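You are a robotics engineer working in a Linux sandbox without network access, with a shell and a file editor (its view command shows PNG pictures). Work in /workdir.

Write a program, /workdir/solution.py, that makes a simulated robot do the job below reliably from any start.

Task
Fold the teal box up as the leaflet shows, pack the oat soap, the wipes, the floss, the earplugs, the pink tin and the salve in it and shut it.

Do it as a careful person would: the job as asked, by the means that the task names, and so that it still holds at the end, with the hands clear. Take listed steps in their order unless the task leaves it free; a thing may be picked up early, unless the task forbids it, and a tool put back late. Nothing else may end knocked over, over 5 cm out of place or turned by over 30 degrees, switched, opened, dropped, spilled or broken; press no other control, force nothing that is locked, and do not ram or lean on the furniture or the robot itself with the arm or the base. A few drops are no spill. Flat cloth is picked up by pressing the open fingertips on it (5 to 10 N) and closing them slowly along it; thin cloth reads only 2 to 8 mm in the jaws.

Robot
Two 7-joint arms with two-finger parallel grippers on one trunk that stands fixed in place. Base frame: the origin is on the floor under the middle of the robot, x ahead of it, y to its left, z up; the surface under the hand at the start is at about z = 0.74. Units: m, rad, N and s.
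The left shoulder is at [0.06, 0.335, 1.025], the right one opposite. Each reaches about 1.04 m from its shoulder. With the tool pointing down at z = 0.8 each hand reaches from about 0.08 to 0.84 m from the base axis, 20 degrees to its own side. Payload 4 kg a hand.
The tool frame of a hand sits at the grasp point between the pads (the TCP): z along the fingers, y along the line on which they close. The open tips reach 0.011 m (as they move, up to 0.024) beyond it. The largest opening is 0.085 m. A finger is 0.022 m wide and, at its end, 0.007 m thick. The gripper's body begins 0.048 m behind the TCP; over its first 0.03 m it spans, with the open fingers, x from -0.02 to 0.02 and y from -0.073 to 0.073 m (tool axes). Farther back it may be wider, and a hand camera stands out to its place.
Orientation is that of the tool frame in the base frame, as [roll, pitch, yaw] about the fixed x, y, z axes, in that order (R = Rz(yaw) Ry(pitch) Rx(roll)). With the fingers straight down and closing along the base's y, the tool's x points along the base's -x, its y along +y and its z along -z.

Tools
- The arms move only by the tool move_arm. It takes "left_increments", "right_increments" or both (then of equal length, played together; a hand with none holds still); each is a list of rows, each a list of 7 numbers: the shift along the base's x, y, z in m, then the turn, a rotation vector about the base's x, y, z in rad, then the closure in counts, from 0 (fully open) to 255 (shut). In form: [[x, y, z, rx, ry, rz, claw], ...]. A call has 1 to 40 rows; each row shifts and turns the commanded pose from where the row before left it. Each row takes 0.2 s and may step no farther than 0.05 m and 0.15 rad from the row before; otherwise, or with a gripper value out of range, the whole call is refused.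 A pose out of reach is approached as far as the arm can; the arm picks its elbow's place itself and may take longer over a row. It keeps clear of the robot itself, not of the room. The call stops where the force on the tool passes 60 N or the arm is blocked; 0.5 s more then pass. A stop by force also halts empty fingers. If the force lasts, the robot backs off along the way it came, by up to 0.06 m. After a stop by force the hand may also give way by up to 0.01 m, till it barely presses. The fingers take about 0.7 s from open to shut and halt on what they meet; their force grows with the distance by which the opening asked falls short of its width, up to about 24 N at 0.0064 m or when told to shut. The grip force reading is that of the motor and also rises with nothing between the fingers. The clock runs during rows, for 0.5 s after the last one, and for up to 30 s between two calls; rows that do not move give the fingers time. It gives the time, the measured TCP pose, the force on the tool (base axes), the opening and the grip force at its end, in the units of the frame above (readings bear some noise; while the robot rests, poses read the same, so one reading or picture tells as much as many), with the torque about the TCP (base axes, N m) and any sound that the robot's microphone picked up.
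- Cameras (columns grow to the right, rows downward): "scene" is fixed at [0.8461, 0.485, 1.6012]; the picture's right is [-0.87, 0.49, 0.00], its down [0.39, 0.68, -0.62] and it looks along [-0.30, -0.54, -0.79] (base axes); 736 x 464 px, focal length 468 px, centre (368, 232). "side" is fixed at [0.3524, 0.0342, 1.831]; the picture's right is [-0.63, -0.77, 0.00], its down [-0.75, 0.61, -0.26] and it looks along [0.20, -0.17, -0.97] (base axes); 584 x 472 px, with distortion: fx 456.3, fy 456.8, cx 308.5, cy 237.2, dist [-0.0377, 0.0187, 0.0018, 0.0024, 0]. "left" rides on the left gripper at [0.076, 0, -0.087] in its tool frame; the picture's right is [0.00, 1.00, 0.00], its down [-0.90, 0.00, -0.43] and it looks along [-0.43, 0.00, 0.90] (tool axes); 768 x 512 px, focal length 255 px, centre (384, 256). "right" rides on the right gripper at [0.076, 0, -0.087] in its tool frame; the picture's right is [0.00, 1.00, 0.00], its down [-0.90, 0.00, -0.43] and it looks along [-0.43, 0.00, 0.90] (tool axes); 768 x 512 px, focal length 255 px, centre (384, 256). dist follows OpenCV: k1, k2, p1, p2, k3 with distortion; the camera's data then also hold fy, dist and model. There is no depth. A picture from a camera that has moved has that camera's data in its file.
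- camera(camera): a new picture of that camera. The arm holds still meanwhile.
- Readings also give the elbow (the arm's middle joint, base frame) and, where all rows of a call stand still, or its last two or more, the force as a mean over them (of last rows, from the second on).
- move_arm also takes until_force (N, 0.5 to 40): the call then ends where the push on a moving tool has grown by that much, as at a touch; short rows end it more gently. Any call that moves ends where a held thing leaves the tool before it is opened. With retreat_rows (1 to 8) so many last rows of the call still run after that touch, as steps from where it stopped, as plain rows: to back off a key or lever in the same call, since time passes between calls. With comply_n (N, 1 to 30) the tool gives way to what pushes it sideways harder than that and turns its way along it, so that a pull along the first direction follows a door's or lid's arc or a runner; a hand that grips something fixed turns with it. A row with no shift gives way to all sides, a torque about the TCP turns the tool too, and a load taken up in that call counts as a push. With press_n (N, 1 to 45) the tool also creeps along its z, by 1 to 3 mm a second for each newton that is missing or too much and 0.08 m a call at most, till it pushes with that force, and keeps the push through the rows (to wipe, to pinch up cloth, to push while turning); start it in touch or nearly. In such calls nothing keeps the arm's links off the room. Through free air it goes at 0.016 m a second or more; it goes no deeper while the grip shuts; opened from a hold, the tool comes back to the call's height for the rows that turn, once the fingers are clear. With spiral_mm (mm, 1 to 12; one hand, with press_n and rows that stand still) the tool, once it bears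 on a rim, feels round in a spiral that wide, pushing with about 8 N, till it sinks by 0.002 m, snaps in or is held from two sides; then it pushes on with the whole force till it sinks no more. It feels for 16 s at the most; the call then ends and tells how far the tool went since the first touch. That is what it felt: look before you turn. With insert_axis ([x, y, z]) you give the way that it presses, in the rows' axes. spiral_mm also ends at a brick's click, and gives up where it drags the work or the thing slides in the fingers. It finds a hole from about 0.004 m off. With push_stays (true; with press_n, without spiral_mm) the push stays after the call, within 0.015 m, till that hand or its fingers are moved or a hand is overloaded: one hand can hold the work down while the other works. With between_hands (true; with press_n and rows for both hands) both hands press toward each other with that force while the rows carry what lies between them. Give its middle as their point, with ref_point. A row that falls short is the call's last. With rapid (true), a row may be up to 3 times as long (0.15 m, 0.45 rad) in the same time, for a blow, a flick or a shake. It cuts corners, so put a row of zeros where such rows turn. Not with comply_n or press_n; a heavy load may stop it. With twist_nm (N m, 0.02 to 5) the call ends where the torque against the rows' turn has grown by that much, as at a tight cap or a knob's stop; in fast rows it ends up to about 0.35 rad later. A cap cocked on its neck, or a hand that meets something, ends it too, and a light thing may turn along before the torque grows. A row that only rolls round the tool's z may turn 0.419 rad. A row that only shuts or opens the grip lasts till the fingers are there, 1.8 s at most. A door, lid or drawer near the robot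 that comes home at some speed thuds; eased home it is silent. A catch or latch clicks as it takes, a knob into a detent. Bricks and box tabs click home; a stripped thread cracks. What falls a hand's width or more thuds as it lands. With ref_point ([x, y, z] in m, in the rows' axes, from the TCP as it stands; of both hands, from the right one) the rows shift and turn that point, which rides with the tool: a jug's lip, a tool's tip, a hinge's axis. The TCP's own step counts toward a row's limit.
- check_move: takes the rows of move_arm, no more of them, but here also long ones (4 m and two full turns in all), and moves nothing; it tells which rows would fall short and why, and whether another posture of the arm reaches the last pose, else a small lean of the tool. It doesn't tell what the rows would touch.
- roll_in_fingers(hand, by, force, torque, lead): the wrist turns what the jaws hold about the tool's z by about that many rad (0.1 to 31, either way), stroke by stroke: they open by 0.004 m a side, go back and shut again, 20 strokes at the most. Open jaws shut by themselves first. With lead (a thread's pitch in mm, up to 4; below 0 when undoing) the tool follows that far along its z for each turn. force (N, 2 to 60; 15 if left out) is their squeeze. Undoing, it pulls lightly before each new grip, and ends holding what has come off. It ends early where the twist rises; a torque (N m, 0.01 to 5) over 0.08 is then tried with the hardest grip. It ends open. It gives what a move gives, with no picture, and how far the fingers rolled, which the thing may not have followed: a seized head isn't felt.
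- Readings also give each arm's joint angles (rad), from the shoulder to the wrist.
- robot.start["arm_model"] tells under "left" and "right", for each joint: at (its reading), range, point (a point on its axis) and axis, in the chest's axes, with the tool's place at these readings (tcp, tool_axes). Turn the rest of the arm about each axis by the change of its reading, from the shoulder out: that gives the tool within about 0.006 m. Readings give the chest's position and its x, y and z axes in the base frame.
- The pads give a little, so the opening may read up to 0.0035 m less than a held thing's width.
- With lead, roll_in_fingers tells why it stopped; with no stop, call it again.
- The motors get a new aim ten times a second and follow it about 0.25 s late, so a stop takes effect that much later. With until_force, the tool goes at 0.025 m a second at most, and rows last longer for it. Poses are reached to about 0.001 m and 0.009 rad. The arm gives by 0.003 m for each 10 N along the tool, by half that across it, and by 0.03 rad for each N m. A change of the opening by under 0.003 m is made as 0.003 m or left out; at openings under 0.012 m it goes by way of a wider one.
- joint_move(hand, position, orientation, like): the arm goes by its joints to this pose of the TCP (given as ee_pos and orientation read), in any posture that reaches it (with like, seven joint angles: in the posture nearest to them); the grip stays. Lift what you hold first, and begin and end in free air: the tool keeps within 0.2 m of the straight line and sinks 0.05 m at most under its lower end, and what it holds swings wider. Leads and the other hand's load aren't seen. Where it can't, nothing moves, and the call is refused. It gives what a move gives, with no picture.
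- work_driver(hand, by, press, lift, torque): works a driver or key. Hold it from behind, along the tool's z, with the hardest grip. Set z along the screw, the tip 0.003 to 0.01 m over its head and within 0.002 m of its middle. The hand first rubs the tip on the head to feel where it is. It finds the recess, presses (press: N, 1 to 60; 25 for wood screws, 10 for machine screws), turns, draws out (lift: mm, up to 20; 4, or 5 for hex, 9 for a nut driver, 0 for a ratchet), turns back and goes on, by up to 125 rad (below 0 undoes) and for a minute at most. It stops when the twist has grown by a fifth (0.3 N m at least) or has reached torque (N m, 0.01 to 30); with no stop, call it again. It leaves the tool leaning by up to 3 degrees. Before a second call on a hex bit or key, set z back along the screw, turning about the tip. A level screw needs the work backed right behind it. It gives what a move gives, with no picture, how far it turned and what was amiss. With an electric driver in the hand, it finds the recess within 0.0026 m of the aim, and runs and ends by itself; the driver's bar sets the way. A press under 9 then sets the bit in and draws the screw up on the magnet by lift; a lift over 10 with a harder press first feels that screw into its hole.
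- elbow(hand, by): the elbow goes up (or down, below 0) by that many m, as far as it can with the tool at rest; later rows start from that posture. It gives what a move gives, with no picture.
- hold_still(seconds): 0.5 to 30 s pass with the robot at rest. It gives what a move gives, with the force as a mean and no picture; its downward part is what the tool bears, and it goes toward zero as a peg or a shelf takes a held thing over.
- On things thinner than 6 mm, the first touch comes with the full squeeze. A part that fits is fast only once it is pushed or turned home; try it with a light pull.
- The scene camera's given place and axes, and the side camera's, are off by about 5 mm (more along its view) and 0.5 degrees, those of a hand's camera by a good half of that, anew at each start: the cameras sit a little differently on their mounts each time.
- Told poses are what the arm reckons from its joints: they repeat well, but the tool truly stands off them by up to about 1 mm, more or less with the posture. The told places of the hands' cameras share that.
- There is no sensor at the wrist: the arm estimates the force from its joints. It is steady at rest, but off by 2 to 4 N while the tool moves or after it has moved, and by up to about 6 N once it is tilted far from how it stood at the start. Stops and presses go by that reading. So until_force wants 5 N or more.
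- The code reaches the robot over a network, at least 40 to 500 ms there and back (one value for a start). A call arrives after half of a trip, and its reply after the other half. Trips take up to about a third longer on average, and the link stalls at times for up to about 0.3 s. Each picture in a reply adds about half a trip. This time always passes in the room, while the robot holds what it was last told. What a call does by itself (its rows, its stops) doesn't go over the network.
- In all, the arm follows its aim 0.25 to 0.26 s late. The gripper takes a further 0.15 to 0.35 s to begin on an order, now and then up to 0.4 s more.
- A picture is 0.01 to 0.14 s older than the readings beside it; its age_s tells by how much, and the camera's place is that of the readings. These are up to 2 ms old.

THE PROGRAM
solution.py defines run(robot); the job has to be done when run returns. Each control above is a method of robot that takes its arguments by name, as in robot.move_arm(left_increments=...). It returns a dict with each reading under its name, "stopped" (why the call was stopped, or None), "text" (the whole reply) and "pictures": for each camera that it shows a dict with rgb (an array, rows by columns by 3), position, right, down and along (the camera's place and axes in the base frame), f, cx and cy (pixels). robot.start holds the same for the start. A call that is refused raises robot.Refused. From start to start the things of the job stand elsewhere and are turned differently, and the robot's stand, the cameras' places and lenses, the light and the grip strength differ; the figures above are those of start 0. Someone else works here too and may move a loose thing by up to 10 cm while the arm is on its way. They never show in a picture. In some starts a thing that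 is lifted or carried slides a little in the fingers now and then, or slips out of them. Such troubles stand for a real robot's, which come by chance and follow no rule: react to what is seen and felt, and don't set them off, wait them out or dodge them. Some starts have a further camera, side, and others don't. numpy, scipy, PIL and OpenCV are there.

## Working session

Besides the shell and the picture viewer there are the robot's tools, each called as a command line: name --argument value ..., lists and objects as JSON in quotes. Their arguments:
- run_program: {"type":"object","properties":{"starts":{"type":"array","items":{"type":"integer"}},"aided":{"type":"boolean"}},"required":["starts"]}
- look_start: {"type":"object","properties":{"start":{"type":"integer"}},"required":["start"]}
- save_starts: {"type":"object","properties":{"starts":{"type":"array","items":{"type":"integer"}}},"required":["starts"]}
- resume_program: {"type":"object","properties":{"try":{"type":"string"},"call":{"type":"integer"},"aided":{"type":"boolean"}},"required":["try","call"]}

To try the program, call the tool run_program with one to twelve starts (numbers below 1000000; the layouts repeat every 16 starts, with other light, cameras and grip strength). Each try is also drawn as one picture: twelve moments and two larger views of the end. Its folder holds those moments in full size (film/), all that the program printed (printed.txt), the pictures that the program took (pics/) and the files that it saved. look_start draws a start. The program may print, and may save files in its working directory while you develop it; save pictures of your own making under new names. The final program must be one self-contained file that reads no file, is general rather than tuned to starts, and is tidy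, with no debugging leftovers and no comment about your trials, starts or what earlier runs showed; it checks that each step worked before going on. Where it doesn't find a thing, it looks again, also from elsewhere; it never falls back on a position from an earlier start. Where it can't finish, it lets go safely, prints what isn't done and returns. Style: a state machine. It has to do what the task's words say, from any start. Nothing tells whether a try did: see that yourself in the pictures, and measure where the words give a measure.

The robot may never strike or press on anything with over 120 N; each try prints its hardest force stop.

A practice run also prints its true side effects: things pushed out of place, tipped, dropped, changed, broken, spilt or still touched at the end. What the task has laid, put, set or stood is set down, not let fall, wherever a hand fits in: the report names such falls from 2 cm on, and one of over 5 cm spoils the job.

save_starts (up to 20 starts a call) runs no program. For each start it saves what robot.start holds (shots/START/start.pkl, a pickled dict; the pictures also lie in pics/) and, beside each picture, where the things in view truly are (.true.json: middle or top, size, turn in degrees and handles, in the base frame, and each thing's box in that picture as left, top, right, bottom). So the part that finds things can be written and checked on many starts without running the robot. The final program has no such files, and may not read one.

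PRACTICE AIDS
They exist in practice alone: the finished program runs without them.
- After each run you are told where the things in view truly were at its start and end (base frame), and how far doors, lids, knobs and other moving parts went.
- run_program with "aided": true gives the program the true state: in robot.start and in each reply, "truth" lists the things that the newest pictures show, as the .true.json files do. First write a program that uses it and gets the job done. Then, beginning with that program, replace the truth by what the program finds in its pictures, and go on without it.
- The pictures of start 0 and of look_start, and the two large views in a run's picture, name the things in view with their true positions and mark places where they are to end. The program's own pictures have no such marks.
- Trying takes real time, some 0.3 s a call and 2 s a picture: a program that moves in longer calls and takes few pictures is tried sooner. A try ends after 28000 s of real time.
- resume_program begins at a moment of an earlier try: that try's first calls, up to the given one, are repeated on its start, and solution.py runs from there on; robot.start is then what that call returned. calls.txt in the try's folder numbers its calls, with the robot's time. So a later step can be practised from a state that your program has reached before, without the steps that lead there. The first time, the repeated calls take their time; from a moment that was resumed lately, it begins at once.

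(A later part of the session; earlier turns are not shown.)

```bash
cd /workdir && cat src/d_vision.py
```

```text
# ---------------------------------------------------------------- vision

CLEAR_ROWS = 270
MOUNT_SPREAD = np.array([0.003] * 3 + [0.006] * 3)


def is_teal(tint):
    return (np.hypot(tint[..., 1] - TEAL[1], tint[..., 2] - TEAL[2]) < 0.3).astype(np.float32)


class View:
    """A hand camera's picture. mount holds the shift and the turn by which that camera sits off its told place."""

    def __init__(self, picture, mount):
        self.mount = mount
        self.told_place = np.array(picture["position"])
        self.told_axes = np.array([picture[name] for name in ("right", "down", "along")]).T
        self.focal, self.centre = picture["f"], np.array([picture["cx"], picture["cy"]]) - 0.5
        rgb = cv2.GaussianBlur(picture["rgb"].astype(np.float32), (0, 0), 0.7)
        red, green, blue = np.log(rgb + 8).transpose(2, 0, 1)
        tint = np.dstack([(red + green + blue) / 3, red - green, blue - green])
        pale = tint[:CLEAR_ROWS].reshape(-1, 3)
        pale = pale[np.argsort(np.hypot(pale[:, 1] - 0.05, pale[:, 2] + 0.2) - 0.3 * pale[:, 0])[:len(pale) // 5]]
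        self.tint = tint - np.median(pale, axis=0)  # brightness, redness and blueness against the table's
        self.greenness = rgb[..., 1] - rgb[..., 0] * np.exp(-np.median(pale[:, 1]))
        self.teal = is_teal(self.tint)

    def camera(self, mount=None):
        mount = self.mount if mount is None else mount
        turn = Rotation.from_rotvec(mount[3:]).as_matrix()
        return self.told_place + self.told_axes @ mount[:3], self.told_axes @ turn

    def pixels(self, points):
        place, axes = self.camera()
        seen = (points - place) @ axes
        return self.centre + self.focal * seen[..., :2] / np.maximum(seen[..., 2:], 1e-3)

    def bare_table(self, seeds):
        """1 on the smooth, table-coloured areas that hold many of the seed points, else 0."""
        slope = np.gradient(cv2.GaussianBlur(self.tint, (0, 0), 1.0) * (1, 2, 2), axis=(0, 1))
        slope, plain = np.linalg.norm(slope, axis=(0, 3)), np.hypot(self.tint[..., 1], self.tint[..., 2]) < 0.12
        smooth = plain & (slope < max(0.016, 2.5 * np.median(slope[:CLEAR_ROWS][plain[:CLEAR_ROWS]])))
        smooth = cv2.morphologyEx(smooth.astype(np.uint8), cv2.MORPH_OPEN, np.ones((5, 5)))
        areas = cv2.connectedComponents(smooth, connectivity=4)[1].astype(np.float32)
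        met = self.sample(areas, seeds[None])
        names, counts = np.unique(met[met > 0], return_counts=True)
        return np.isin(areas, names[counts > 0.15 * counts.sum()]).astype(np.float32)

    def points(self, pixels, height, mount=None):
        """Where the rays of these pixels meet a level plane."""
        place, axes = self.camera(mount)
        rays = np.column_stack([(pixels - self.centre) / self.focal, np.ones(len(pixels))]) @ axes.T
        return place + rays * (height - place[2]) / rays[:, 2:]

    def sample(self, image, points):
        """An image's values at a grid of points; NaN where they are out of view or behind the open gripper."""
        pixels = self.pixels(points).astype(np.float32)
        column, row = pixels[..., 0], pixels[..., 1]
        values = cv2.remap(image, column, row, cv2.INTER_LINEAR, borderMode=cv2.BORDER_REPLICATE)
        aside = np.abs(column - self.centre[0])
        values[(row < 1) | (aside > self.centre[0] - 1) | (row > np.where(aside < 80, 400, CLEAR_ROWS + 15))] = np.nan
        return values


def grid(centre, half, step, height):
    """Points of a level rectangle round a centre; x grows along its rows' first index, y along the second."""
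    counts = np.ceil(np.broadcast_to(half, 2) / step).astype(int)
    x, y = np.meshgrid(*[c + step * np.arange(-n, n + 1) for c, n in zip(centre[:2], counts)], indexing="ij")
    return np.dstack([x, y, np.full_like(x, height)])


def turned(points, degrees):
    return np.asarray(points)[..., :2] @ np.array([[cos(degrees), sin(degrees)], [-sin(degrees), cos(degrees)]])


def best_place(points, margin, yaws, probes):
    """Slides a template over a grid. probes(yaw) lists its (map, offset) pairs, whose values are summed.

    Gives the best sum, its place and its yaw.
    """
    step = points[1, 0, 0] - points[0, 0, 0]
    border = int(np.ceil(margin / step))
    rows, columns = np.array(points.shape[:2]) - 2 * border
    best = (-np.inf, None, None)
    for yaw in yaws:
        total = np.zeros((rows, columns), np.float32)
        for image, offset in probes(yaw):
            row, column = border + np.round(offset / step).astype(int)
            total += image[row:row + rows, column:column + columns]
        row, column = np.unravel_index(total.argmax(), total.shape)
        if total[row, column] > best[0]:
            best = (float(total[row, column]), points[row + border, column + border], yaw)
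    return best


class Edges:
    """Level edges of the card, alike on both its halves, as points with outward normals."""

    def __init__(self, lines, height):
        points, normals = [], []
        for line in np.array([pair for line in lines for pair in zip(line, line[1:])]):
            length, way = np.linalg.norm(line[1] - line[0]), unit(line[1] - line[0])
            for along in np.arange(0.004, length - 0.003, 0.005):
                points.append(line[0] + along * way)
                normals.append((way[1], -way[0]))
        self.points = np.vstack([points, np.multiply(points, (-1, 1))])
        self.normals = np.vstack([normals, np.multiply(normals, (-1, 1))])
        self.height = TABLE_Z + height

    def search(self, views, centre, span, yaws):
        """The rough pose (x, y, yaw) at which these edges part teal from other colours best."""
        margin = np.linalg.norm(self.points, axis=1).max() + 0.01
        points = grid(centre, margin + np.asarray(span), 0.005, self.height)
        seen = np.array([view.sample(view.teal, points) - 0.5 for view in views])
        inside = cv2.blur(np.nansum(seen, axis=0) / np.maximum(np.isfinite(seen).sum(axis=0), 1), (3, 3))
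        inside = inside.astype(np.float32)
        sides = ((inside, self.points - 0.008 * self.normals), (-inside, self.points + 0.008 * self.normals))
        _, place, yaw = best_place(points, margin, yaws, lambda yaw: [
            (image, offset) for image, offsets in sides for offset in turned(offsets[::2], yaw)])
        return np.array([place[0], place[1], yaw])

    def trace(self, view, pose, reach):
        """Finds these edges in a view, within reach of where the pose puts them: their indices and pixels."""
        steps = np.linspace(-1.5 * reach, 1.5 * reach, 61)
        places, normals = pose[:2] + turned(self.points, pose[2]), turned(self.normals, pose[2])
        across = places[:, None] + normals[:, None] * steps[:, None]
        across = np.dstack([across, np.full(across.shape[:2], self.height)])
        greenness, teal = view.sample(view.greenness, across), view.sample(view.teal, across)
        found, offsets = [], []
        for index in np.flatnonzero(np.isfinite(greenness).all(axis=1)):
            fall = -np.gradient(greenness[index])
            peak = 10 + np.argmax(fall[10:-10])
            if teal[index, :peak - 5].mean() > 0.5 > teal[index, peak + 6:].mean():
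                weights = np.clip(fall - fall[peak] / 3, 0, None) * (np.abs(np.arange(61) - peak) <= 10)
                found.append(index)
                offsets.append(weights @ steps / weights.sum())
        found = np.array(found, int)
        hits = places[found] + normals[found] * np.array(offsets)[:, None]
        return found, view.pixels(np.column_stack([hits, np.full(len(hits), self.height)]))

    def misses(self, view, found, pixels, pose, mount=None):
        hits = view.points(pixels, self.height, mount)[:, :2]
        return np.sum((turned(hits - pose[:2], -pose[2]) - self.points[found]) * self.normals[found], axis=1)

    def fit(self, views, pose, mounts=()):
        """Refines a pose, and with it the given camera mounts. Gives the pose and the share of the edges seen there."""
        def mount_of(view, values):
            return next((values[3 + 6 * i:9 + 6 * i] for i, mount in enumerate(mounts) if mount is view.mount), None)

        for reach in (0.014, 0.007, 0.005):
            traces = [self.trace(view, pose, reach) for view in views]

            def residuals(values):
                misses = np.concatenate([self.misses(view, *trace, values[:3], mount_of(view, values))
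                                         for view, trace in zip(views, traces)]) / (reach / 6)
                return np.concatenate([0.3 * np.sign(misses) * np.sqrt(np.log1p(misses ** 2)),
                                       (values[:3] - pose) * (10, 10, 0.03),
                                       (values[3:].reshape(-1, 6) / MOUNT_SPREAD).ravel()])

            values = least_squares(residuals, np.concatenate([pose, *mounts]), x_scale="jac").x
            pose = values[:3]
            for mount, fitted in zip(mounts, values[3:].reshape(-1, 6)):
                mount[:] = fitted
        agreeing = {index for view, (found, pixels) in zip(views, traces)
                    for index in found[np.abs(self.misses(view, found, pixels, pose)) < 0.0025]}
        return pose, len(agreeing) / len(self.points)


def flat_edges(parts):
    return Edges([OUTLINE[part] for part in parts], CARD)


@dataclass(frozen=True)
class Sighting:
    """Where a thing lies: its middle, the way of its length, its length, width and height, and how sure that is."""
    place: np.ndarray
    yaw: float
    size: tuple
    score: float

    @property
    def top(self):
        return self.place[2] - TABLE_Z + self.size[2] / 2

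    @property
    def foot(self):
        return self.top - self.size[2]


def own_colour(tint, thing):
    """1 where a thing's colours are the nearest known ones, -1 for those of another thing, else 0."""
    palette = [(colour, 0) for colour in OTHER_COLOURS]
    palette += [(colour, 1 if other is thing else -1) for other in THINGS for colour in other.colours]
    distances = [np.sum(((tint - colour) * (0.3, 1, 1)) ** 2, axis=2) for colour, _ in palette]
    return np.float32([value for _, value in palette])[np.argmin(np.nan_to_num(distances), axis=0)]


def edge_maps(tint, scale):
    """For every fifth degree, how clearly a rectified picture shows an edge that faces that way."""
    slope_x, slope_y = np.nan_to_num(np.gradient(tint * (1, 2, 2), axis=(0, 1))) * scale
    slopes = [np.linalg.norm(slope_x * cos(angle) + slope_y * sin(angle), axis=2) for angle in range(0, 180, 5)]
    return np.tanh(np.clip(slopes - 1.5 * np.roll(slopes, 18, axis=0), 0, None) / 0.06).astype(np.float32)


def fit_thing(views, thing, size, near, floor):
    """Fits the outline of a thing's top, and that of its foot where it shows, to the sharp edges near a place."""
    cameras = [view.camera()[0] for view in views]
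    feet = [(camera - near)[:2] * size[2] / (camera[2] - floor) for camera in cameras]
    margin = np.hypot(*size[:2]) / 2 + np.linalg.norm(feet, axis=1).max()
    points = grid(near, margin + 0.022, 0.001, floor + size[2])
    tints = [view.sample(view.tint, points) for view in views]
    colour = sum(own_colour(tint, thing) - is_teal(tint) for tint in tints) / 4
    edges = [edge_maps(tint, np.linalg.norm(camera - near) / 0.2) / 2 for tint, camera in zip(tints, cameras)]

    disc = thing.round and size[0] == size[1]
    if disc:
        normals = np.arange(0, 360, 10)
        outline = size[0] / 2 * np.column_stack([cos(normals), sin(normals)])
    else:
        normals = np.repeat((0, 90, 180, 270), 9)
        outline = np.vstack([turned([(1, t) for t in np.linspace(-0.88, 0.88, 9)], a) for a in (0, 90, 180, 270)])
        outline *= np.divide(size[:2], 2)

    def probes(yaw):
        for point, normal in zip(turned(outline, yaw), normals + yaw):
            yield from [(colour, 0.8 * point), (colour, 0.4 * point)]
            for maps, foot in zip(edges, feet):
                edge, shows = maps[int(round(normal / 5)) % 36], foot @ (cos(normal), sin(normal)) > 0.002
                yield from [(edge, point), (edge, point + foot * shows)]

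    score, place, yaw = best_place(points, margin, [0] if disc else np.arange(0, 180, 3), probes)
    return Sighting(place - UP * size[2] / 2, yaw, size, score / len(outline) / len(views))


def sight_thing(views, thing, near, span, allowed, sizes=None, floors=lambda place: [0.0]):
    """The best sighting of a thing within span of a place, or None. allowed tells where it may lie.

    sizes lists the ways in which it may stand, floors the heights at which it may do so at a place. The one that
    accounts for the most edges is taken.
    """
    height = TABLE_Z + floors(near)[0] + thing.size[2]
    points = grid(near, np.add(span, 0.02), 0.002, height)
    colour = sum(own_colour(view.sample(view.tint, points), thing) for view in views) / len(views)
    response = (cv2.blur(colour, (19, 19)) - 1.5 * cv2.blur(np.maximum(colour, 0), (49, 49))) * allowed(points)
    places = [np.array([near[0], near[1], height])]
    for _ in range(3):
        row, column = np.unravel_index(response.argmax(), response.shape)
        if response[row, column] > 0.04 and np.linalg.norm(points[row, column] - places[0]) > 0.008:
            places.append(points[row, column])
        cv2.circle(response, (int(column), int(row)), 20, 0, -1)
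    fits = [fit_thing(views, thing, size, place, TABLE_Z + floor)
            for place in places for size in sizes or [thing.size] for floor in floors(place)]
    return max((fit for fit in fits if fit.score > thing.least_score and allowed(fit.place)),
               key=lambda fit: (fit.score - 0.5) * sum(fit.size[:2]), default=None)
```

```bash
cd /workdir && cat src/g_pack.py
```

```text
# ---------------------------------------------------------------- moving the things

CARRYING_HEIGHT, STRIDE = 0.028, 0.03
TIP_OVERLAP = 0.012


def hand_hull(gap):
    """Points on the underside of a hand and its camera, and between its fingertips, in tool axes."""
    tip, half = tip_reach(gap), gap / 2
    profile = [(0.011, 0, tip), (0.011, half + 0.006, tip), (0.012, half + 0.015, tip - 0.024),
               (0.02, half + 0.033, -0.03), (0.02, 0.073, -0.05)]
    fingers = np.vstack([np.linspace(first, last, 6) for first, last in zip(profile, profile[1:])])
    behind = [((0.088, 0.022, -0.08), (0.097, 0.022, -0.11)), ((-0.058, 0.015, -0.08), (-0.058, 0.015, -0.13)),
              ((0.07, 0.045, -0.14), (-0.04, 0.04, -0.16))]
    points = np.vstack([*(fingers * (x, 1, 1) for x in (-1, 0, 1)), *(np.linspace(*ends, 4) for ends in behind)])
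    return np.vstack([points, points * (1, -1, 1)])


@dataclass(frozen=True)
class Grasp:
    """A way to take a thing.

    width: what the jaws close on; rise: how far above the thing's foot the fingertips are;
    fit_to_pack: the hand is upright and closes across the width of a thing that lies level.
    """
    hand: str
    grip: Grip
    width: float
    rise: float
    fit_to_pack: bool


class Packer:
    """Finds the things, moves them out of the way and packs them."""

    def __init__(self, box, table, sightings):
        self.box, self.arms, self.table, self.sightings = box, box.arms, table, sightings
        self.packed, self.held = set(), None
        self.regrips_left = dict.fromkeys(THINGS, 2)

    def local(self, place):
        return self.box.frame.from_base(place)

    def by_box(self, place, margin):
        """Whether a place is within a margin of the box and its open lid, once they stand off the table."""
        x, y, _ = self.local(place)
        return self.box.begun and abs(x) < SIDE_X + margin and FRONT_Y - margin < y < FLAP_Y + margin

    def in_box(self, thing):
        x, y, _ = self.local(self.sightings[thing].place)
        return abs(x) < SIDE_X and FRONT_Y < y < BACK_Y

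    def obstacle_heights(self, points, but):
        """How high the leaflet, the box and the other things stand under these points."""
        heights = np.clip(2 * (points[:, 0] - self.table.depth_at(points[:, 1])), 0, None)
        for thing, sighting in self.sightings.items():
            if thing is not but:
                outside = np.abs(turned(points - sighting.place, -sighting.yaw)) - np.divide(sighting.size[:2], 2)
                heights = np.maximum(heights, (outside < 0.002).all(axis=1) * sighting.top)
        return np.maximum(heights, self.box.heights(points))

    def floors(self, place):
        """The heights at which a thing may lie at a place: by the box it may lean on a wall or lie on another."""
        if not self.by_box(place, 0.02):
            return [0.0]
        return open_box_floor(self.local(place)[1]) + np.array([0, 0.01, 0.02])

    def may_lie(self, thing):
        """A test for the places where this thing may be: on the table or in the box, but not where another one is."""
        others = cKDTree([seen.place for other, seen in self.sightings.items() if other is not thing])
        return lambda points: self.table.holds(points) * (others.query(points)[0] > 0.016)

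    def look_from_two_sides(self, thing, hand, height, span):
        last = self.sightings[thing].place
        x, y, _ = self.local(last)
        if self.by_box(last, 0.15):
            height = max(height, LOOKING_HEIGHT)
        views = []
        for aside in np.multiply((0.35, -0.35), height * self.box.side_of(hand)):
            stations = [Grip(x + 0.05 + height * sin(lean), y + aside, height, lean_x=lean, gap=MAX_GAP)
                        for lean in (0, 15, 30)]
            station = next((grip for grip in stations if within_reach(hand, self.box.frame, grip)), stations[-1])
            self.box.go(hand, *([] if views else self.box.over(hand, station, LOOKING_HEIGHT)), station)
            views.append(self.arms.view(hand))
        return sight_thing(views, thing, last, span, self.may_lie(thing), thing.stances, self.floors)

    def look_for(self, thing):
        """Looks where the thing was last, then farther round, then all over the table. Gives the hand that saw it."""
        for height, span in ((0.13, 0.11), (0.25, 0.25), (0.13, 0.05)):
            hand = "left" if self.sightings[thing].place[1] > 0 else "right"
            self.box.step_aside(self.box.other(hand))
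            seen = self.look_from_two_sides(thing, hand, height, span)
            if seen:
                self.sightings[thing] = seen
                return hand
            if height > LOOKING_HEIGHT:
                self.sightings.update(find_things(self.arms, overview(self.arms, SURVEY), [thing], self.may_lie(thing)))
        raise Missing(f"cannot see the {thing.name}")

    def still_there(self, thing, view):
        """A new sighting of a thing that lies about where it was thought to, or None."""
        last = self.sightings[thing]
        seen = sight_thing([view], thing, last.place, 0.01, self.may_lie(thing), [last.size], lambda _: [last.foot])
        return seen if seen and np.linalg.norm(seen.place - last.place) < 0.015 else None

    def grasps(self, thing, hand):
        """The ways to take a thing, each with its awkwardness. lean is along the pads, cant across them."""
        sighting, frame = self.sightings[thing], self.box.frame
        x, y, _ = self.local(sighting.place)
        disc = thing.round and sighting.size == thing.size
        for turn in range(0, 360, 15 if disc else 90):
            heading = (frame.yaw if disc else sighting.yaw) + turn
            spin = (side_of_robot(hand) * (heading - frame.yaw)) % 360
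            if not 70 <= spin <= 290:
                continue
            along, across = ([cos(angle), sin(angle)] @ frame.axes[:2, :2] for angle in (heading, heading + 90))
            crosswise = not disc and turn % 180 != 0
            width = sighting.size[0 if crosswise else 1]
            for lean, cant, shift, room in product((0, -10, 10, -20, 20, -30, 30), (0, -6, 6, -12, 12),
                                                   (0, -0.008, 0.008), (0.024, 0.009)):
                rise = max(sighting.size[2] - TIP_OVERLAP - width / 2 * sin(abs(cant)), 0.005)
                grip = Grip(x, y, sighting.foot + rise, spin, *(lean * along + cant * across), width + room)
                plain = not (lean or crosswise or shift) and abs(cant) < 10 and sighting.foot < 2 * CARD
                awkward = abs(lean) + 3 * abs(cant) + 25 * crosswise + 2000 * abs(shift) + 15 * (room < 0.02)
                yield awkward + abs(spin - 180) / 50, Grasp(hand, grip.moved(*shift * along), width, rise, plain)

    def hull(self, hand, grip):
        place, axes = tool_pose(hand, self.box.frame, grip)
        return place + hand_hull(grip.gap) @ axes.T

    def depths(self, points, thing):
        """How deep these points lie in anything but this thing."""
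        return self.obstacle_heights(points, thing) - (points[:, 2] - TABLE_Z)

    def plan_grasp(self, thing, hand):
        """The plainest grasp that the arm reaches and that keeps the hand clear of everything else."""
        best, least = None, np.inf
        for awkward, grasp in sorted(self.grasps(thing, hand), key=lambda option: option[0]):
            if awkward >= least:
                break
            if all(within_reach(hand, self.box.frame, grasp.grip.moved(z=up)) for up in (0, 0.05)):
                cost = awkward + 30 * np.sum(self.depths(self.hull(hand, grasp.grip), thing) > 0)
                if cost < least:
                    best, least = grasp, cost
        if not best:
            raise Trouble(f"cannot reach the {thing.name}")
        return best

    def pick(self, thing, hand):
        """Takes the thing, after a last look from right above it. Gives the grasp."""
        seen, grasp = self.sightings[thing], self.plan_grasp(thing, hand)
        hover = grasp.grip.but(z=seen.top + 0.035, gap=MAX_GAP)
        hover = hover.moved(z=max(self.depths(self.hull(hand, hover), thing).max() + 0.01, 0))
        hemmed_in = self.by_box(seen.place, 0.08)
        self.box.go(hand, *self.box.over(hand, hover, LOOKING_HEIGHT if hemmed_in else 0.06), hover)
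        again = self.still_there(thing, self.arms.view(hand))
        if not again:
            raise Trouble(f"cannot see the {thing.name} in the same place as before")
        grasp = replace(grasp, grip=grasp.grip.moved(*(again.place - seen.place) @ self.box.frame.axes / 2))
        self.box.go(hand, grasp.grip.but(z=hover.z if hemmed_in else seen.top + 0.008))
        if not self.arms.move(self.box.frame, {hand: [grasp.grip]}, until_force=12):
            short = self.box.grip(hand).z - grasp.grip.z
            if short > TIP_OVERLAP / 2:
                raise Trouble(f"the fingers do not get round the {thing.name}")
            grasp = replace(grasp, grip=grasp.grip.moved(z=short), rise=grasp.rise + short)
        self.box.go(hand, grasp.grip.but(gap=0))
        if abs(self.arms.opening(hand) - grasp.width) > 0.007:
            raise Trouble(f"did not get hold of the {thing.name}")
        self.held = thing, grasp, self.box.frame
        return grasp

    def way_to(self, thing, grasp, goal):
        """The straight way for a held thing, no higher than it and the hand need to clear what is below."""
        start, goal = grasp.grip.but(z=grasp.rise, gap=grasp.width), goal.but(gap=grasp.width)
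        count = int(max(np.hypot(goal.x - start.x, goal.y - start.y) / STRIDE, abs(goal.spin - start.spin) / 6)) + 2
        path = [Grip(*values) for values in np.linspace(astuple(start), astuple(goal.but(z=start.z)), count)]
        lifts = []
        for grip in path:
            underside = self.box.frame.to_base(grid((grip.x, grip.y), 0.035, 0.007, 0).reshape(-1, 3))
            lifts.append(self.depths(np.vstack([self.hull(grasp.hand, grip), underside]), thing).max() + 0.012)
        lifts = np.maximum(maximum_filter1d(lifts, 3), CARRYING_HEIGHT)
        slope = STRIDE * np.abs(np.subtract.outer(range(count), range(count)))
        path = [grip.moved(z=lift) for grip, lift in zip(path, np.max(lifts - slope, axis=1))]
        return [*path, path[-1], goal.moved(z=CARRYING_HEIGHT)]

    def carry(self, thing, grasp, path):
        """Carries the held thing. Wherever that ends, it is to be looked for under the hand."""
        try:
            self.box.go(grasp.hand, *[grip.but(gap=0) for grip in path], step=1.5 * STRIDE, carrying=True)
        finally:
            last, tool = self.sightings[thing], self.arms.pose(grasp.hand)[0]
            foot = TABLE_Z + self.floors(tool)[0]
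            self.sightings[thing] = replace(last, place=np.array([*tool[:2], foot + last.size[2] / 2]))
        if self.arms.opening(grasp.hand) < grasp.width - 0.01:
            raise Trouble(f"the {thing.name} slipped out of the jaws")

    def set_down(self, thing, grasp, goal):
        """Carries the held thing to a grip, lowers it till it is there or touches, and lets go of it."""
        hand = grasp.hand
        self.carry(thing, grasp, self.way_to(thing, grasp, goal))
        if not self.arms.move(self.box.frame, {hand: [goal.but(gap=0)]}, carrying=True, until_force=12):
            goal = self.box.grip(hand)
        if self.arms.opening(hand) < grasp.width - 0.01:
            raise Trouble(f"the {thing.name} slipped out of the jaws")
        opened = goal.but(gap=self.arms.opening(hand) + 0.008)
        self.box.go(hand, opened)
        self.held = None
        self.box.go(hand, opened.but(z=0.075))

    def put_back(self):
        """Sets a thing that is still in a hand down where it was taken."""
        if self.held:
            (thing, grasp, frame), self.held = self.held, None
            if self.arms.opening(grasp.hand) > grasp.width - 0.01:
                x, y, _ = self.local(frame.to_base([grasp.grip.x, grasp.grip.y, 0]))
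                self.set_down(thing, replace(grasp, grip=self.box.grip(grasp.hand)), grasp.grip.but(x=x, y=y))

    def park(self, thing, grasp, is_free):
        """Sets the held thing down at the nearest roomy place for which is_free holds."""
        here = self.sightings[thing].place
        places = self.table.roomy_places()
        fine = is_free(places) & (places[:, 0] < 0.70) & (places[:, 1] * side_of_robot(grasp.hand) > 0.12)
        fine &= self.table.depth_at(places[:, 1]) - places[:, 0] > 0.10
        for other, sighting in self.sightings.items():
            fine &= (np.linalg.norm(places - sighting.place, axis=1) > 0.095) | (other is thing)
        if not fine.any():
            raise Trouble(f"there is no room for the {thing.name}")
        x, y, _ = self.local(places[fine][np.argmin(np.linalg.norm(places[fine] - here, axis=1))])
        self.set_down(thing, grasp, grasp.grip.but(x=x, y=y, z=grasp.rise))

    def away_from_box(self, places):
        x, y, _ = self.local(places).T
        return (np.abs(x) > 0.2) | (y < -0.2) | (y > 0.36)

    def pack(self, thing):
        """Puts the thing in its place in the box, or first where it can be taken as that needs.

        A thing that fell into the box is taken up again and set down properly, if the fingers get round it.
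        """
        try:
            hand = self.look_for(thing)
        except Missing:
            if not self.by_box(self.sightings[thing].place, 0):
                raise
            print(f"The {thing.name} left the hand over the box and cannot be seen on the table: taken as packed.")
            self.packed.add(thing)
            return
        if self.in_box(thing):
            if not self.regrips_left[thing]:
                self.packed.add(thing)
                return
            self.regrips_left[thing] -= 1
        grasp = self.pick(thing, hand)
        if not grasp.fit_to_pack:
            self.park(thing, grasp, self.away_from_box)
            return
        x, y = thing.slot
        self.set_down(thing, grasp, Grip(x, y, CARD + grasp.rise, lean_y=-5 * np.sign(y)))
        self.regrips_left[thing] = 0
        seen = self.still_there(thing, self.box.locate_walls(hand))
        if seen:
            self.sightings[thing] = seen
            self.packed.add(thing)
```

```bash
cd /workdir && cat src/a_head.py src/c_blank.py src/e_world.py
```

```text
"""Folds a postal box from its flat blank, packs six small things in it and shuts it."""
import re
from collections import Counter
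from contextlib import suppress
from dataclasses import astuple, dataclass, replace
from itertools import product

import cv2
import numpy as np
from scipy.ndimage import maximum_filter1d, minimum_filter1d
from scipy.optimize import least_squares
from scipy.spatial import cKDTree
from scipy.spatial.transform import Rotation

UP = np.array([0.0, 0.0, 1.0])
HANDS = ("left", "right")


class Trouble(Exception):
    """A step could not be done."""


class Lost(Trouble):
    """The box was not found where it was looked for."""


class Missing(Trouble):
    """A thing was not found where it was looked for."""


def cos(degrees):
    return np.cos(np.radians(degrees))


def sin(degrees):
    return np.sin(np.radians(degrees))


def unit(vector):
    return np.asarray(vector, float) / np.linalg.norm(vector)


# ---------------------------------------------------------------- the box and the things

TABLE_Z = 0.74

# The blank in its own frame: the origin in the middle of the box's floor, y toward the lid.
CARD = 0.003
SIDE_X, WALL_HEIGHT = 0.0914, 0.0532
EAR_Y = 0.0734
FRONT_Y, RIM_WIDTH, INNER_HEIGHT = -0.0768, 0.0069, 0.0521
BACK_Y, LID_Y, FLAP_Y = 0.0765, 0.1297, 0.2725
FLAP_LENGTH = 0.0448
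WING_X, WING_LENGTH = 0.087, 0.0438
RIM_Y, RIM_Z = -0.0733, 0.0562

# The free edges of the flat blank's parts on its +x half; the card lies to the left of each line.
OUTLINE = {
    "front wall": [(0, -0.1886), (0.034, -0.1886), (0.035, -0.1916), (0.066, -0.1916), (0.067, -0.1886),
                   (0.086, -0.1886), (0.089, -0.1365)],
    "front ears": [(0.0948, -0.1333), (0.1326, -0.1333), (0.1425, -0.1136), (0.1425, -0.0742)],
    "sides": [(0.1446, -0.0742), (0.1446, 0.0742)],
    "back ears": [(0.1425, 0.0742), (0.1425, 0.1136), (0.1326, 0.1333), (0.105, 0.1333)],
    "wings": [(0.1105, 0.1487), (0.1222, 0.1667), (0.1318, 0.1859), (0.1318, 0.2483), (0.088, 0.2654)],
    "lid flap": [(0.082, 0.2725), (0.07, 0.3173), (0, 0.3173)],
}
# The upper edges of the standing walls, as they show from above the box.
WALL_TOPS = [[(0, -0.0783), (0.085, -0.0783)], [(0.0899, -0.065), (0.0899, 0.065)]]


def open_box_floor(y):
    """The height of the box's floor, and of the back wall and lid that slope up from it while the box is packed."""
    return CARD + 0.62 * np.clip(y - BACK_Y, 0, None)


@dataclass(frozen=True)
class Thing:
    """A thing to pack: its size, its colours as in View.tint, its place in the box, and what a sighting must score."""
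    name: str
    size: tuple
    round: bool
    colours: tuple
    slot: tuple
    least_score: float = 0.8

    @property
    def stances(self):
        """Its length, width and height for each of the faces that it can stand on."""
        return sorted({(*sorted(np.delete(self.size, up).tolist())[::-1], self.size[up]) for up in range(3)})


THINGS = (
    Thing("oat soap", (0.056, 0.036, 0.020), False, ((-0.75, 0.14, -0.30),), (0.045, -0.021), least_score=0.6),
    Thing("wipes", (0.052, 0.038, 0.018), False, ((-0.11, -0.20, 0.24), (-0.85, -0.33, 0.39)), (0.0, 0.029)),
    Thing("floss", (0.040, 0.034, 0.017), False, ((-0.1, -0.22, -0.15), (-0.9, -0.39, -0.14)), (0.053, 0.029)),
    Thing("earplugs", (0.044, 0.032, 0.020), False, ((-0.23, 0.26, -0.25), (-0.9, 0.44, -0.30)), (-0.012, -0.021)),
    Thing("pink tin", (0.042, 0.042, 0.018), True, ((-0.2, 0.35, 0.18),), (-0.054, 0.029)),
    Thing("salve", (0.034, 0.034, 0.018), True, ((-0.45, 0.13, -0.95), (-0.25, 0.11, -0.55)), (-0.058, -0.021)),
)
TEAL = (-0.6, -0.69, 0.12)
# The card, the table, and what else lies about: pale, grey and dark.
OTHER_COLOURS = (TEAL, (-0.35, -0.35, 0.06), (-0.2, 0.0, 0.0), (-0.3, -0.03, 0.12), (0.2, -0.06, 0.07),
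                 (-1.6, -0.03, 0.08))


# ---------------------------------------------------------------- what is known of the table and the box

ROOM = Frame(np.array([0.0, 0.0, TABLE_Z]), 180.0, 1)
TABLE_MIDDLE = (0.58, 0.0)
LOOKING_HEIGHT = 0.22
# Places from which the hands look over the table: x, y to the hand's own side, height, and lean toward the robot.
SURVEY = ((0.42, 0.24, 0.36, 0), (0.6, 0.24, 0.36, 15))
SECOND_LOOKS = (((0.5, 0.38, 0.3, 8),), ((0.48, 0.16, 0.3, 8), (0.62, 0.36, 0.26, 20)))


def side_of_robot(hand):
    return 1 if hand == "left" else -1


def frame_of(pose):
    """The Frame of a box at this pose (x, y, yaw): x toward the robot, y toward the lid."""
    mirror = 1 if cos(pose[2]) < 0 else -1
    return Frame(np.array([pose[0], pose[1], TABLE_Z]), pose[2] + (0 if mirror > 0 else 180), mirror)


def overview(arms, stations):
    """Views of the table from both hands at each of these stations."""
    views = []
    for x, y, height, lean in stations:
        arms.go(ROOM, {hand: [Grip(-x, -y * side_of_robot(hand), height, lean_x=lean, gap=MAX_GAP)] for hand in HANDS})
        views += [arms.view(hand) for hand in HANDS]
    return views


def find_things(arms, views, things, allowed):
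    """Sightings of things anywhere on the table: in the given views, or else in new ones from elsewhere."""
    found = {}
    for stations in ((), *SECOND_LOOKS):
        views = overview(arms, stations) or views
        for thing in things:
            if thing not in found:
                seen = [sight_thing([view], thing, TABLE_MIDDLE, (0.37, 0.7), allowed) for view in views]
                if any(seen):
                    found[thing] = max(filter(None, seen), key=lambda sighting: sighting.score)
        if len(found) == len(things):
            break
    return found


class Table:
    """The table's bare part, its near edge, and how far back it is free of tall things like the leaflet."""
    STEP = 0.005

    def __init__(self, views, pose):
        self.points = grid((0.6, 0.0), (0.45, 0.75), self.STEP, TABLE_Z)
        self.x, self.y = self.points[:, 0, 0], self.points[0, :, 1]
        outline = flat_edges(OUTLINE)
        seeds = pose[:2] + turned(outline.points + 0.025 * outline.normals, pose[2])
        seeds = np.column_stack([seeds, np.full(len(seeds), TABLE_Z)])[seeds[:, 0] > pose[0] - 0.03]
        self.bare = np.any([view.sample(view.bare_table(seeds), self.points) > 0.5 for view in views], axis=0)
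        self.near = np.percentile(self.x[self.bare.argmax(axis=0)][self.bare.any(axis=0)], 30)
        x, y = frame_of(pose).from_base(self.points).transpose(2, 0, 1)[:2]
        self.bare |= (np.abs(x) < 0.16) & (y > -0.205) & (y < 0.33) & (self.points[..., 0] > self.near)
        self.far = self.far_edge(self.bare, 15)

    def far_edge(self, bare, speck):
        """For each y, the x at which the things behind the bare part begin, but for those under speck cells wide."""
        blocked = ~bare & (self.points[..., 0] > self.near + 0.15)
        blocked = cv2.morphologyEx(blocked.astype(np.uint8), cv2.MORPH_OPEN, np.ones((speck, speck)))
        areas = cv2.connectedComponents(blocked)[1]
        behind = np.isin(areas, areas[-1][areas[-1] > 0])
        return minimum_filter1d(np.where(behind.any(axis=0), self.x[behind.argmax(axis=0)], self.x[-1]), 7)

    def take_off(self, sightings):
        """Counts the table under the things as bare."""
        for sighting in sightings:
            self.bare |= ((np.linalg.norm(self.points - sighting.place, axis=2) < 0.055)
                          & (self.points[..., 0] > self.near))
        self.far = self.far_edge(self.bare, 4)

    def depth_at(self, y):
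        return np.interp(y, self.y, self.far)

    def holds(self, points):
        """Whether these points lie over the bare table or over small things on it."""
        top = cv2.morphologyEx(self.bare.astype(np.uint8), cv2.MORPH_CLOSE, np.ones((17, 17)))
        cells = np.round((points[..., :2] - self.points[0, 0, :2]) / self.STEP).astype(int)
        return top[np.clip(cells[..., 0], 0, len(self.x) - 1), np.clip(cells[..., 1], 0, len(self.y) - 1)]

    def roomy_places(self):
        """Places with bare table all round."""
        closed = cv2.morphologyEx(self.bare.astype(np.uint8), cv2.MORPH_CLOSE, np.ones((3, 3)))
        return self.points[cv2.distanceTransform(closed, cv2.DIST_L2, 5) * self.STEP > 0.07]


class Box:
    """Keeps track of the box. One hand works on the side of its front wall, the other on the side of its lid."""

    def __init__(self, arms, pose):
        self.arms, self.pose = arms, pose
        self.front, self.back = HANDS[::self.frame.mirror]
        self.begun = False

    @property
    def frame(self):
        return frame_of(self.pose)

    def side_of(self, hand):
        return -1 if hand == self.front else 1

    def other(self, hand):
        return self.back if hand == self.front else self.front

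    def grip(self, hand):
        return self.arms.grip(hand, self.frame)

    def force(self, hand):
        return self.arms.force(hand) @ self.frame.axes

    def move(self, paths, **options):
        self.arms.go(self.frame, paths, **options)

    def go(self, hand, *path, **options):
        self.move({hand: list(path)}, **options)

    def over(self, hand, grip, height=0.10):
        """The path that rises from where the hand is and ends above a grip."""
        here = self.grip(hand).pushing()
        return [here, here.but(z=max(here.z, height)), grip.pushing().but(z=max(grip.z, height))]

    def lookout(self, hand):
        """A hand's place at its own end of the box, from which it sees the blank's whole width."""
        return Grip(0.035, 0.02 + self.side_of(hand) * 0.2, LOOKING_HEIGHT + 0.02, gap=MAX_GAP)

    def stand_by(self, *hands):
        self.move({hand: self.over(hand, self.lookout(hand), LOOKING_HEIGHT) for hand in hands})

    def step_aside(self, hand):
        """Takes a hand well over to its own side, so that the other one has the middle of the table."""
        x, y, _ = self.frame.from_base([0.48, 0.36 * side_of_robot(hand), 0])
        self.go(hand, *self.over(hand, self.lookout(hand).but(x=x, y=y), LOOKING_HEIGHT))

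    def track(self, edges, views, least):
        """Updates the pose from views of some edges. True if the box lay about where it was thought to."""
        pose, share = edges.fit(views, self.pose)
        if share < least:
            rough = edges.search(views, self.pose, 0.13, self.pose[2] + np.arange(-45, 46, 3))
            pose, share = edges.fit(views, rough)
        if share < least / 2:
            raise Lost("cannot see the box")
        shift, self.pose = np.linalg.norm((pose - self.pose) * (1, 1, 0.003)), pose
        return shift < 0.02 and share >= least

    def locate(self, parts):
        """Finds the box by the outline of parts that lie flat, with both hands at their lookouts."""
        for _ in range(3):
            self.stand_by(*HANDS)
            views = {hand: self.arms.view(hand) for hand in HANDS}
            if self.track(flat_edges(parts), list(views.values()), 0.6):
                return views
        raise Lost("the box does not show clearly")

    def locate_walls(self, hand):
        """Finds the box by the tops of its walls, with one hand above it. Gives that hand's view."""
        above = Grip(0.046, 0, LOOKING_HEIGHT, gap=MAX_GAP)
        for _ in range(3):
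            self.go(hand, *self.over(hand, above, LOOKING_HEIGHT))
            view = self.arms.view(hand)
            if self.track(Edges(WALL_TOPS, RIM_Z - 0.001), [view], 0.6):
                return view
        raise Lost("the box's walls do not show clearly")

    def heights(self, points):
        """How high the box with its open lid stands under these points, once its folding has begun."""
        x, y, _ = self.frame.from_base(points).T
        x = np.abs(x)
        rims = np.interp(y, (0.075, 0.2), (RIM_Z, 0.155)) * (x < 0.096) * (y > -0.082) * (y < 0.275)
        hollow = (x < 0.087) & (y > -0.067) & (y < 0.069) | (y > 0) & (y < 0.22) & (x < np.where(y < 0.08, 0.03, 0.078))
        return np.where(hollow, open_box_floor(y), rims) * self.begun

    def covered(self, view, x, y, half=0.004):
        """Whether teal card hides a good part of the table round this point of the flat blank."""
        points = self.frame.to_base(grid((x, y), half, 0.002, CARD))
        return np.nansum(view.sample(view.teal, points)) > 0.22 * points[..., 0].size
```

```bash
cd /workdir && cat src/h_job.py src/y_dev.py
```

```text
# ---------------------------------------------------------------- the job


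class Job:
    """The state machine. Each state does one step, checks it, and gives the state that comes next.

    A state that fails is tried again after a fresh look, as something may have moved.
    """
    TRIES, VISITS = 4, 30

    def __init__(self, robot):
        self.arms = Arms(robot)
        self.box = self.table = self.packer = None
        self.folding = (self.place_blank, self.calibrate, self.sides, self.ears, self.front_wall, self.lid_flaps,
                        self.back_wall)
        self.state, self.next_fold = self.get_ready, self.place_blank

    def get_ready(self):
        """turn the hands into their working posture"""
        for hand in HANDS:
            self.arms.unwind(hand, ROOM, Grip(-0.42, -0.24 * side_of_robot(hand), 0.36))
        return self.survey

    def survey(self):
        """find the blank, the table's edges and the things"""
        outline = flat_edges(OUTLINE)
        for stations in (SURVEY, *SECOND_LOOKS):
            views = overview(self.arms, stations)
            pose, share = outline.fit(views, outline.search(views, TABLE_MIDDLE, (0.25, 0.4), range(0, 360, 3)))
            if share > 0.4:
                break
        else:
            raise Lost("cannot see the blank")
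        if stations is not SURVEY:
            views += overview(self.arms, SURVEY)
        pose, _ = outline.fit(views, pose, list(self.arms.mounts.values()))
        self.box, self.table = Folder(self.arms, pose), Table(views, pose)
        sightings = find_things(self.arms, views, THINGS, self.table.holds)
        for thing in THINGS:
            if thing not in sightings:
                raise Missing(f"cannot see the {thing.name}")
        self.table.take_off(sightings.values())
        self.packer = Packer(self.box, self.table, sightings)
        return self.make_room

    def look_round(self):
        """find the things anew"""
        self.packer.sightings.update(find_things(self.arms, overview(self.arms, SURVEY), THINGS, self.table.holds))
        return self.make_room

    def working_pose(self):
        """Where the blank is best folded: across the table, between its near edge and the leaflet.

        A finger would catch on the table's edge if a flap ended there, so the flaps lie well inside it or stand out
        over it.
        """
        if self.box.begun:
            return self.box.pose
        mirror, near = self.box.frame.mirror, self.table.near
        y = 0.08 * mirror
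        farthest = min(self.table.depth_at(y - mirror * np.linspace(-0.16, 0.32, 25)).min() - 0.21, 0.565)
        x = np.clip(0.52, near + 0.16, farthest) if near + 0.16 <= farthest else near + 0.10
        return np.array([x, y, 180 * np.round(self.box.pose[2] / 180)])

    def clear_of_work(self, places, margin):
        """Whether things at these places are clear of the blank on its way to be folded, and of the hands there."""
        goal, outline = self.working_pose(), flat_edges(OUTLINE).points[::3]
        swept = np.vstack([pose[:2] + turned(outline, pose[2]) for pose in np.linspace(self.box.pose, goal, 12)])
        x, y, _ = frame_of(goal).from_base(places).T
        apart = np.minimum(np.maximum.reduce([np.abs(x) - 0.18, -0.135 - y, y - 0.26]),
                           np.maximum.reduce([np.abs(x) - 0.03, -0.265 - y, y - 0.385]))
        return np.minimum(cKDTree(swept).query(places[:, :2])[0], apart) > margin

    def in_the_way(self, margin=0.045):
        sightings = self.packer.sightings
        return [thing for thing in THINGS if not self.clear_of_work(sightings[thing].place[None], margin)]

    def make_room(self):
        """move the things that are in the way"""
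        if not self.in_the_way():
            return self.next_fold
        thing = self.in_the_way()[0]
        hand = self.packer.look_for(thing)
        if thing in self.in_the_way():
            self.packer.park(thing, self.packer.pick(thing, hand), lambda places: self.clear_of_work(places, 0.06))
        return self.make_room

    def place_blank(self):
        """slide the blank to where it is folded"""
        box = self.box
        views = box.locate(OUTLINE)
        goal = self.working_pose()
        if self.in_the_way(0.035):
            return self.make_room
        if (np.abs(goal - box.pose) < (0.008, 0.02, 3)).all():
            return self.calibrate
        box.slide(goal, self.table.near, views[box.back])
        return self.place_blank

    def calibrate(self):
        """work out from several views of the blank how the hands' cameras sit"""
        box, views = self.box, []
        for x, y, height, spin, lean in ((0.12, 0.2, 0.3, 180, 0), (-0.06, 0.2, 0.3, 180, 12),
                                         (0, 0.2, 0.24, 90, 0), (0, 0.13, 0.22, 270, 0)):
            box.move({hand: [Grip(x, 0.06 + box.side_of(hand) * y, height, spin, lean, gap=MAX_GAP)] for hand in HANDS})
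            views += [self.arms.view(hand) for hand in HANDS]
        box.pose, share = flat_edges(OUTLINE).fit(views, box.pose, list(self.arms.mounts.values()))
        if share < 0.8:
            raise Trouble("the views of the blank do not agree")
        return self.sides

    def sides(self):
        """fold the sides up"""
        self.box.fold_sides()
        return self.ears

    def ears(self):
        """turn the four ears in"""
        self.box.fold_ears()
        return self.front_wall

    def front_wall(self):
        """raise the front wall, roll it over the ears and lock its tabs"""
        self.box.fold_front_wall()
        return self.lid_flaps

    def lid_flaps(self):
        """fold the lid's wings and flap up"""
        self.box.fold_lid_flaps()
        return self.back_wall

    def back_wall(self):
        """raise the back wall"""
        self.box.raise_back_wall()
        self.next_fold = None
        return self.pack

    def unpacked(self):
        return [thing for thing in THINGS if not self.packer or thing not in self.packer.packed]

    def pack(self):
        """pack the things"""
        if not self.unpacked():
            return self.shut
        self.packer.pack(self.unpacked()[0])
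        return self.pack

    def find_box(self):
        """find the box anew"""
        self.box.step_aside(self.box.back)
        self.box.locate_walls(self.box.front)
        return self.pack

    def shut(self):
        """shut the lid"""
        self.box.shut()
        return None

    def after_failure(self):
        """The state that follows when the present one has failed."""
        if self.state == self.pack:
            return self.find_box
        if self.state in self.folding:
            self.next_fold = self.state if self.box.begun else self.place_blank
        return self.look_round if self.state in (self.make_room, *self.folding) else self.state

    def let_go(self):
        """Sets down what is held, then opens one hand after the other and lifts it clear."""
        if self.packer:
            with suppress(Trouble):
                self.packer.put_back()
        frame, hands = (self.box.frame, (self.box.front, self.box.back)) if self.box else (ROOM, HANDS)
        for hand in hands:
            loose = self.arms.grip(hand, frame).pushing().but(gap=min(self.arms.opening(hand) + 0.015, MAX_GAP))
            self.arms.move(frame, {hand: [loose]})
            self.arms.move(frame, {hand: [loose.but(z=max(loose.z, LOOKING_HEIGHT))]})

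    def not_done(self):
        folds = self.folding[self.folding.index(self.next_fold):] if self.next_fold else ()
        return [*(fold.__doc__ for fold in folds), *(f"pack the {thing.name}" for thing in self.unpacked()),
                self.shut.__doc__]

    def run(self):
        failures, visits = Counter(), Counter()
        while self.state:
            state = self.state
            if failures[state] >= self.TRIES or visits[state] >= self.VISITS:
                print(f"Gave up trying to {state.__doc__}. Not done: {'; '.join(self.not_done())}.")
                return
            visits[state] += 1
            try:
                self.state, failures[state] = state(), 0
            except Exception as trouble:  # whatever went wrong, the hands have to let go safely
                print(f"Failed to {state.__doc__}: {trouble}")
                self.let_go()
                self.state = self.after_failure()
                failures[state] += 1
        print("The box is folded, packed and shut.")


def run(robot):
    Job(robot).run()

import pickle,glob,os,sys,io,traceback,warnings
np.set_printoptions(precision=4,suppress=True,linewidth=200)
_log=open('log.txt','w')
def print(*a,**k): _log.write(' '.join(map(str,a))+'\n'); _log.flush()
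DEV=dict(stop=None,scene=(),hook=None,cams=('scene',),retry=True)
class Spy:
    def __init__(s,robot):
        s.robot=robot; s.start=robot.start; s.Refused=robot.Refused; s.last=robot.start; s.n=0; s.T={}; s.now={}; s.note()
    def note(s,r=None):
        r=r or s.last
        if r.get('truth'):
            s.now={t['name'].replace('teal box ',''):t for t in r['truth']}
            for n in [t.name for t in THINGS]+['teal box']:
                if n in s.now and n in s.T:
                    a,b=np.array(s.T[n]['centre']),np.array(s.now[n]['centre']); d=[np.linalg.norm(b-s.last[h+'_ee_pos']) for h in HANDS]
                    if np.linalg.norm(a-b)>.012 and min(d)>.045 and not(n=='teal box' and s.last['left_finger_gap']+s.last['right_finger_gap']<.005): print('  >> JUMP',s.n,n,a,b,s.T[n]['yaw'],s.now[n]['yaw'],'tilt',s.now[n]['tilt'],'d',np.round(d,2))
            s.T.update(s.now)
    def __getattr__(s,k):
        f=getattr(s.robot,k)
        def g(**kw):
            r=f(**kw); s.n+=1
            if 'clock' in r: s.last=r
            s.note(r)
            if k=='camera':
                p=r['pictures'][kw['camera']]; cv2.imwrite(f'c{s.n}.jpg',p['rgb'][...,::-1],[1,95]); pickle.dump({a:b for a,b in p.items() if a!='rgb'},open(f'c{s.n}.pkl','wb'))
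            for l in r['text'].split('\n'):
                if l and not l.startswith(('left_','right_','chest','clock','left joints','right joints','taken','stops so far')): print('  >>',s.n,k,l[:160])
            return r
        return g
    def ang(s):
        b=s.now.get('teal box',{})
        return f"{b.get('centre','')} {b.get('yaw','')} t{b.get('tilt','')} "+' '.join(f"{''.join(w[0] for w in n.split())}={v['now']:.0f}" for n,v in sorted(s.now.items()) if 'now' in v and abs(v['now'])>1)
class Pk(pickle.Pickler):
    def persistent_id(s,o):
        if isinstance(o,Spy): return 'robot'
        if isinstance(o,type) and globals().get(o.__name__) is o and o.__module__==Job.__module__: return 'class:'+o.__name__
        if isinstance(o,Thing): return 'thing:'+o.name
def unpk(data,robot):
    class U(pickle.Unpickler):
        def persistent_load(s,p):
            if p=='robot': return robot
            if p.startswith('class:'): return globals()[p[6:]]
            return next(t for t in THINGS if t.name==p[6:])
    return U(io.BytesIO(data)).load()
def key(r): return (r['clock'],*r['left_ee_pos'],*r['right_ee_pos'])
_st=open('states.pkl','wb')
class Stop(BaseException): pass
import functools
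def wrap(f):
    @functools.wraps(f)
    def g(self):
        R=self.arms.robot; print('==',f.__name__,'call',R.n,'t',round(R.last['clock']),R.ang())
        if f.__name__==DEV['stop']: raise Stop
        b=io.BytesIO(); keep=self.arms.reading; self.arms.reading={k:v for k,v in keep.items() if k!='pictures'}; Pk(b).dump(self); self.arms.reading=keep
        pickle.dump((key(R.last),R.n,f.__name__,b.getvalue()),_st); _st.flush()
        try: return f(self)
        except Trouble as t:
            if DEV['retry']: raise
            print('TROUBLE',t); raise Stop
        except Exception:
            print(traceback.format_exc()); raise Stop
    return g
for _n in 'get_ready survey look_round make_room place_blank calibrate sides ears front_wall lid_flaps back_wall pack find_box shut'.split(): setattr(Job,_n,wrap(getattr(Job,_n)))
_go=Arms.go
def go(self,frame,paths,**o):
    f=sys._getframe(1)
    while f.f_code.co_name in('go','move'): f=f.f_back
    try: _go(self,frame,paths,**o)
    finally:
        nm=f.f_code.co_name
        if nm in DEV['scene']:
            for c in DEV['cams']: self.robot.camera(camera=c)
        if nm not in('step_aside','stand_by','look_from_two_sides','overview','calibrate','travel'):
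            print(' ',self.robot.n,f'{nm}:{f.f_lineno-f.f_code.co_firstlineno}',*[f"{h[0]} e{(self.lag(h)@frame.axes*1000).round().astype(int)} F{(self.force(h)@frame.axes).round().astype(int)} g{self.opening(h)*1000:.0f}" for h in paths],self.robot.ang())
Arms.go=go
_fit=Edges.fit
def fit(self,views,pose,mounts=()):
    p,q=_fit(self,views,pose,mounts); b=SPY.now.get('teal box'); e=''
    if b: e=f"err {(turned(p[:2]-b['centre'][:2],-p[2])*1000).round(1)} {(p[2]-b['yaw']+180)%360-180:.1f}"
    print('  # fit',len(views),'z' if self.height>.76 else '',p,round(q,2),e,*[(m*1000).round(1) for m in mounts]); return p,q
Edges.fit=fit
_cov=Box.covered
def cov(self,view,x,y,half=.004):
    p=self.frame.to_base(grid((x,y),half,.002,CARD)); t=view.sample(view.teal,p)
    print('  # covered',x,y,round(float(np.nansum(t)/t.size),2),'nan' if np.isnan(t).any() else ''); return _cov(self,view,x,y,half)
Box.covered=cov
_view=Arms.view
def view(self,hand):
    v=_view(self,hand); v.n=self.robot.n; return v
Arms.view=view
_sight=sight_thing
def sight_thing(view,thing,near,span,*a,**k):
    r=_sight(view,thing,near,span,*a,**k); t=SPY.T.get(thing.name)
    if np.max(span)<.33: print('  # see',thing.name,r and f'{r.place} {r.yaw} {r.size[2]} f{r.foot:.3f} sc {r.score:.2f}',t and r and f"err {((r.place-t['centre'])*1000).round()} tilt {t['tilt']}")
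    return r
def run(robot):
    global SPY
    SPY=R=Spy(robot); job=None
    if R.start['clock']>0:
        best=9e9
        for f in sorted(glob.glob('/workdir/runs/*/states.pkl'),key=os.path.getmtime)[-60:]:
            with open(f,'rb') as h:
                try:
                    while True:
                        rec=pickle.load(h)
                        if len(rec)!=4: break
                        d=np.abs(np.subtract(rec[0],key(R.start)))@[.01,1,1,1,1,1,1]
                        if d<=best+1e-6: best=d; got=rec; src=f
                except (EOFError,pickle.UnpicklingError): pass
        job=unpk(got[3],R); R.n=got[1]; job.arms.reading=R.start; job.packer and job.packer.__dict__.setdefault('regrips_left',dict.fromkeys(THINGS,2)); print('resumed',src,got[1],got[2],best)
    job=job or Job(R)
    try:
        if DEV['hook']: DEV['hook'](job)
        job.run()
    except Stop: pass
    except Exception: print(traceback.format_exc())
    R.camera(camera='scene'); print('END',R.n,round(R.last['clock']),R.ang())
    b=R.now.get('teal box')
    if b:
        out=[]
        for t in THINGS:
            if t.name in R.T: out.append(f"{t.name[:5]} {(turned(np.subtract(R.T[t.name]['centre'],b['centre']),-b['yaw'])*1000).round().astype(int)} {R.T[t.name]['centre'][2]*1000-740:.0f}"+(f" TILT{R.T[t.name]['tilt']}" if R.T[t.name]['tilt'] else ''))
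        print('END',*out)

DEV['drop']={}; DEV['recover']=True
_carry=Packer.carry
def carry(self,thing,grasp,path):
    off=DEV['drop'].get(thing.name)
    if off is not None and abs(path[-1].x-thing.slot[0])+abs(path[-1].y-thing.slot[1])<.001:
        del DEV['drop'][thing.name]
        A=np.array([astuple(g) for g in path]); t=np.linspace(0,len(A)-1,400); F=np.array([np.interp(t,range(len(A)),c) for c in A.T]).T
        sd=np.maximum(np.abs(F[:,0])-SIDE_X,np.abs(F[:,1])-.075); k=int(np.argmax(sd<=off)) if (sd<=off).any() else 399
        cut=path[:int(t[k])+1]+[Grip(*F[k])]
        _carry(self,thing,grasp,cut); self.box.go(grasp.hand,*[cut[-1].but(gap=grasp.width+.008)]*3); self.held=None
        self.arms.robot.camera(camera='scene'); tr=SPY.T[thing.name]
        print('The DROP',thing.name,'at',F[k,:3].round(3),'->',self.local(tr['centre']).round(3),'yaw',tr['yaw'],'tilt',tr['tilt'])
        if not DEV['recover']:
            self.box.go(grasp.hand,cut[-1].but(gap=.05,z=.22)); self.look_from_two_sides(thing,grasp.hand,.13,.11); self.packed.add(thing)
        raise Trouble('injected slip')
    return _carry(self,thing,grasp,path)
Packer.carry=carry
_plan=Packer.plan_grasp
def plan(self,thing,hand):
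    import time; t=time.time(); g=_plan(self,thing,hand)
    print('  # plan',thing.name,hand,np.round(astuple(g.grip)[:7],3),'w',g.width,'fit',g.fit_to_pack,'clash',np.sum(self.depths(self.hull(hand,g.grip),thing)>0),f'{time.time()-t:.1f}s'); return g
Packer.plan_grasp=plan
```

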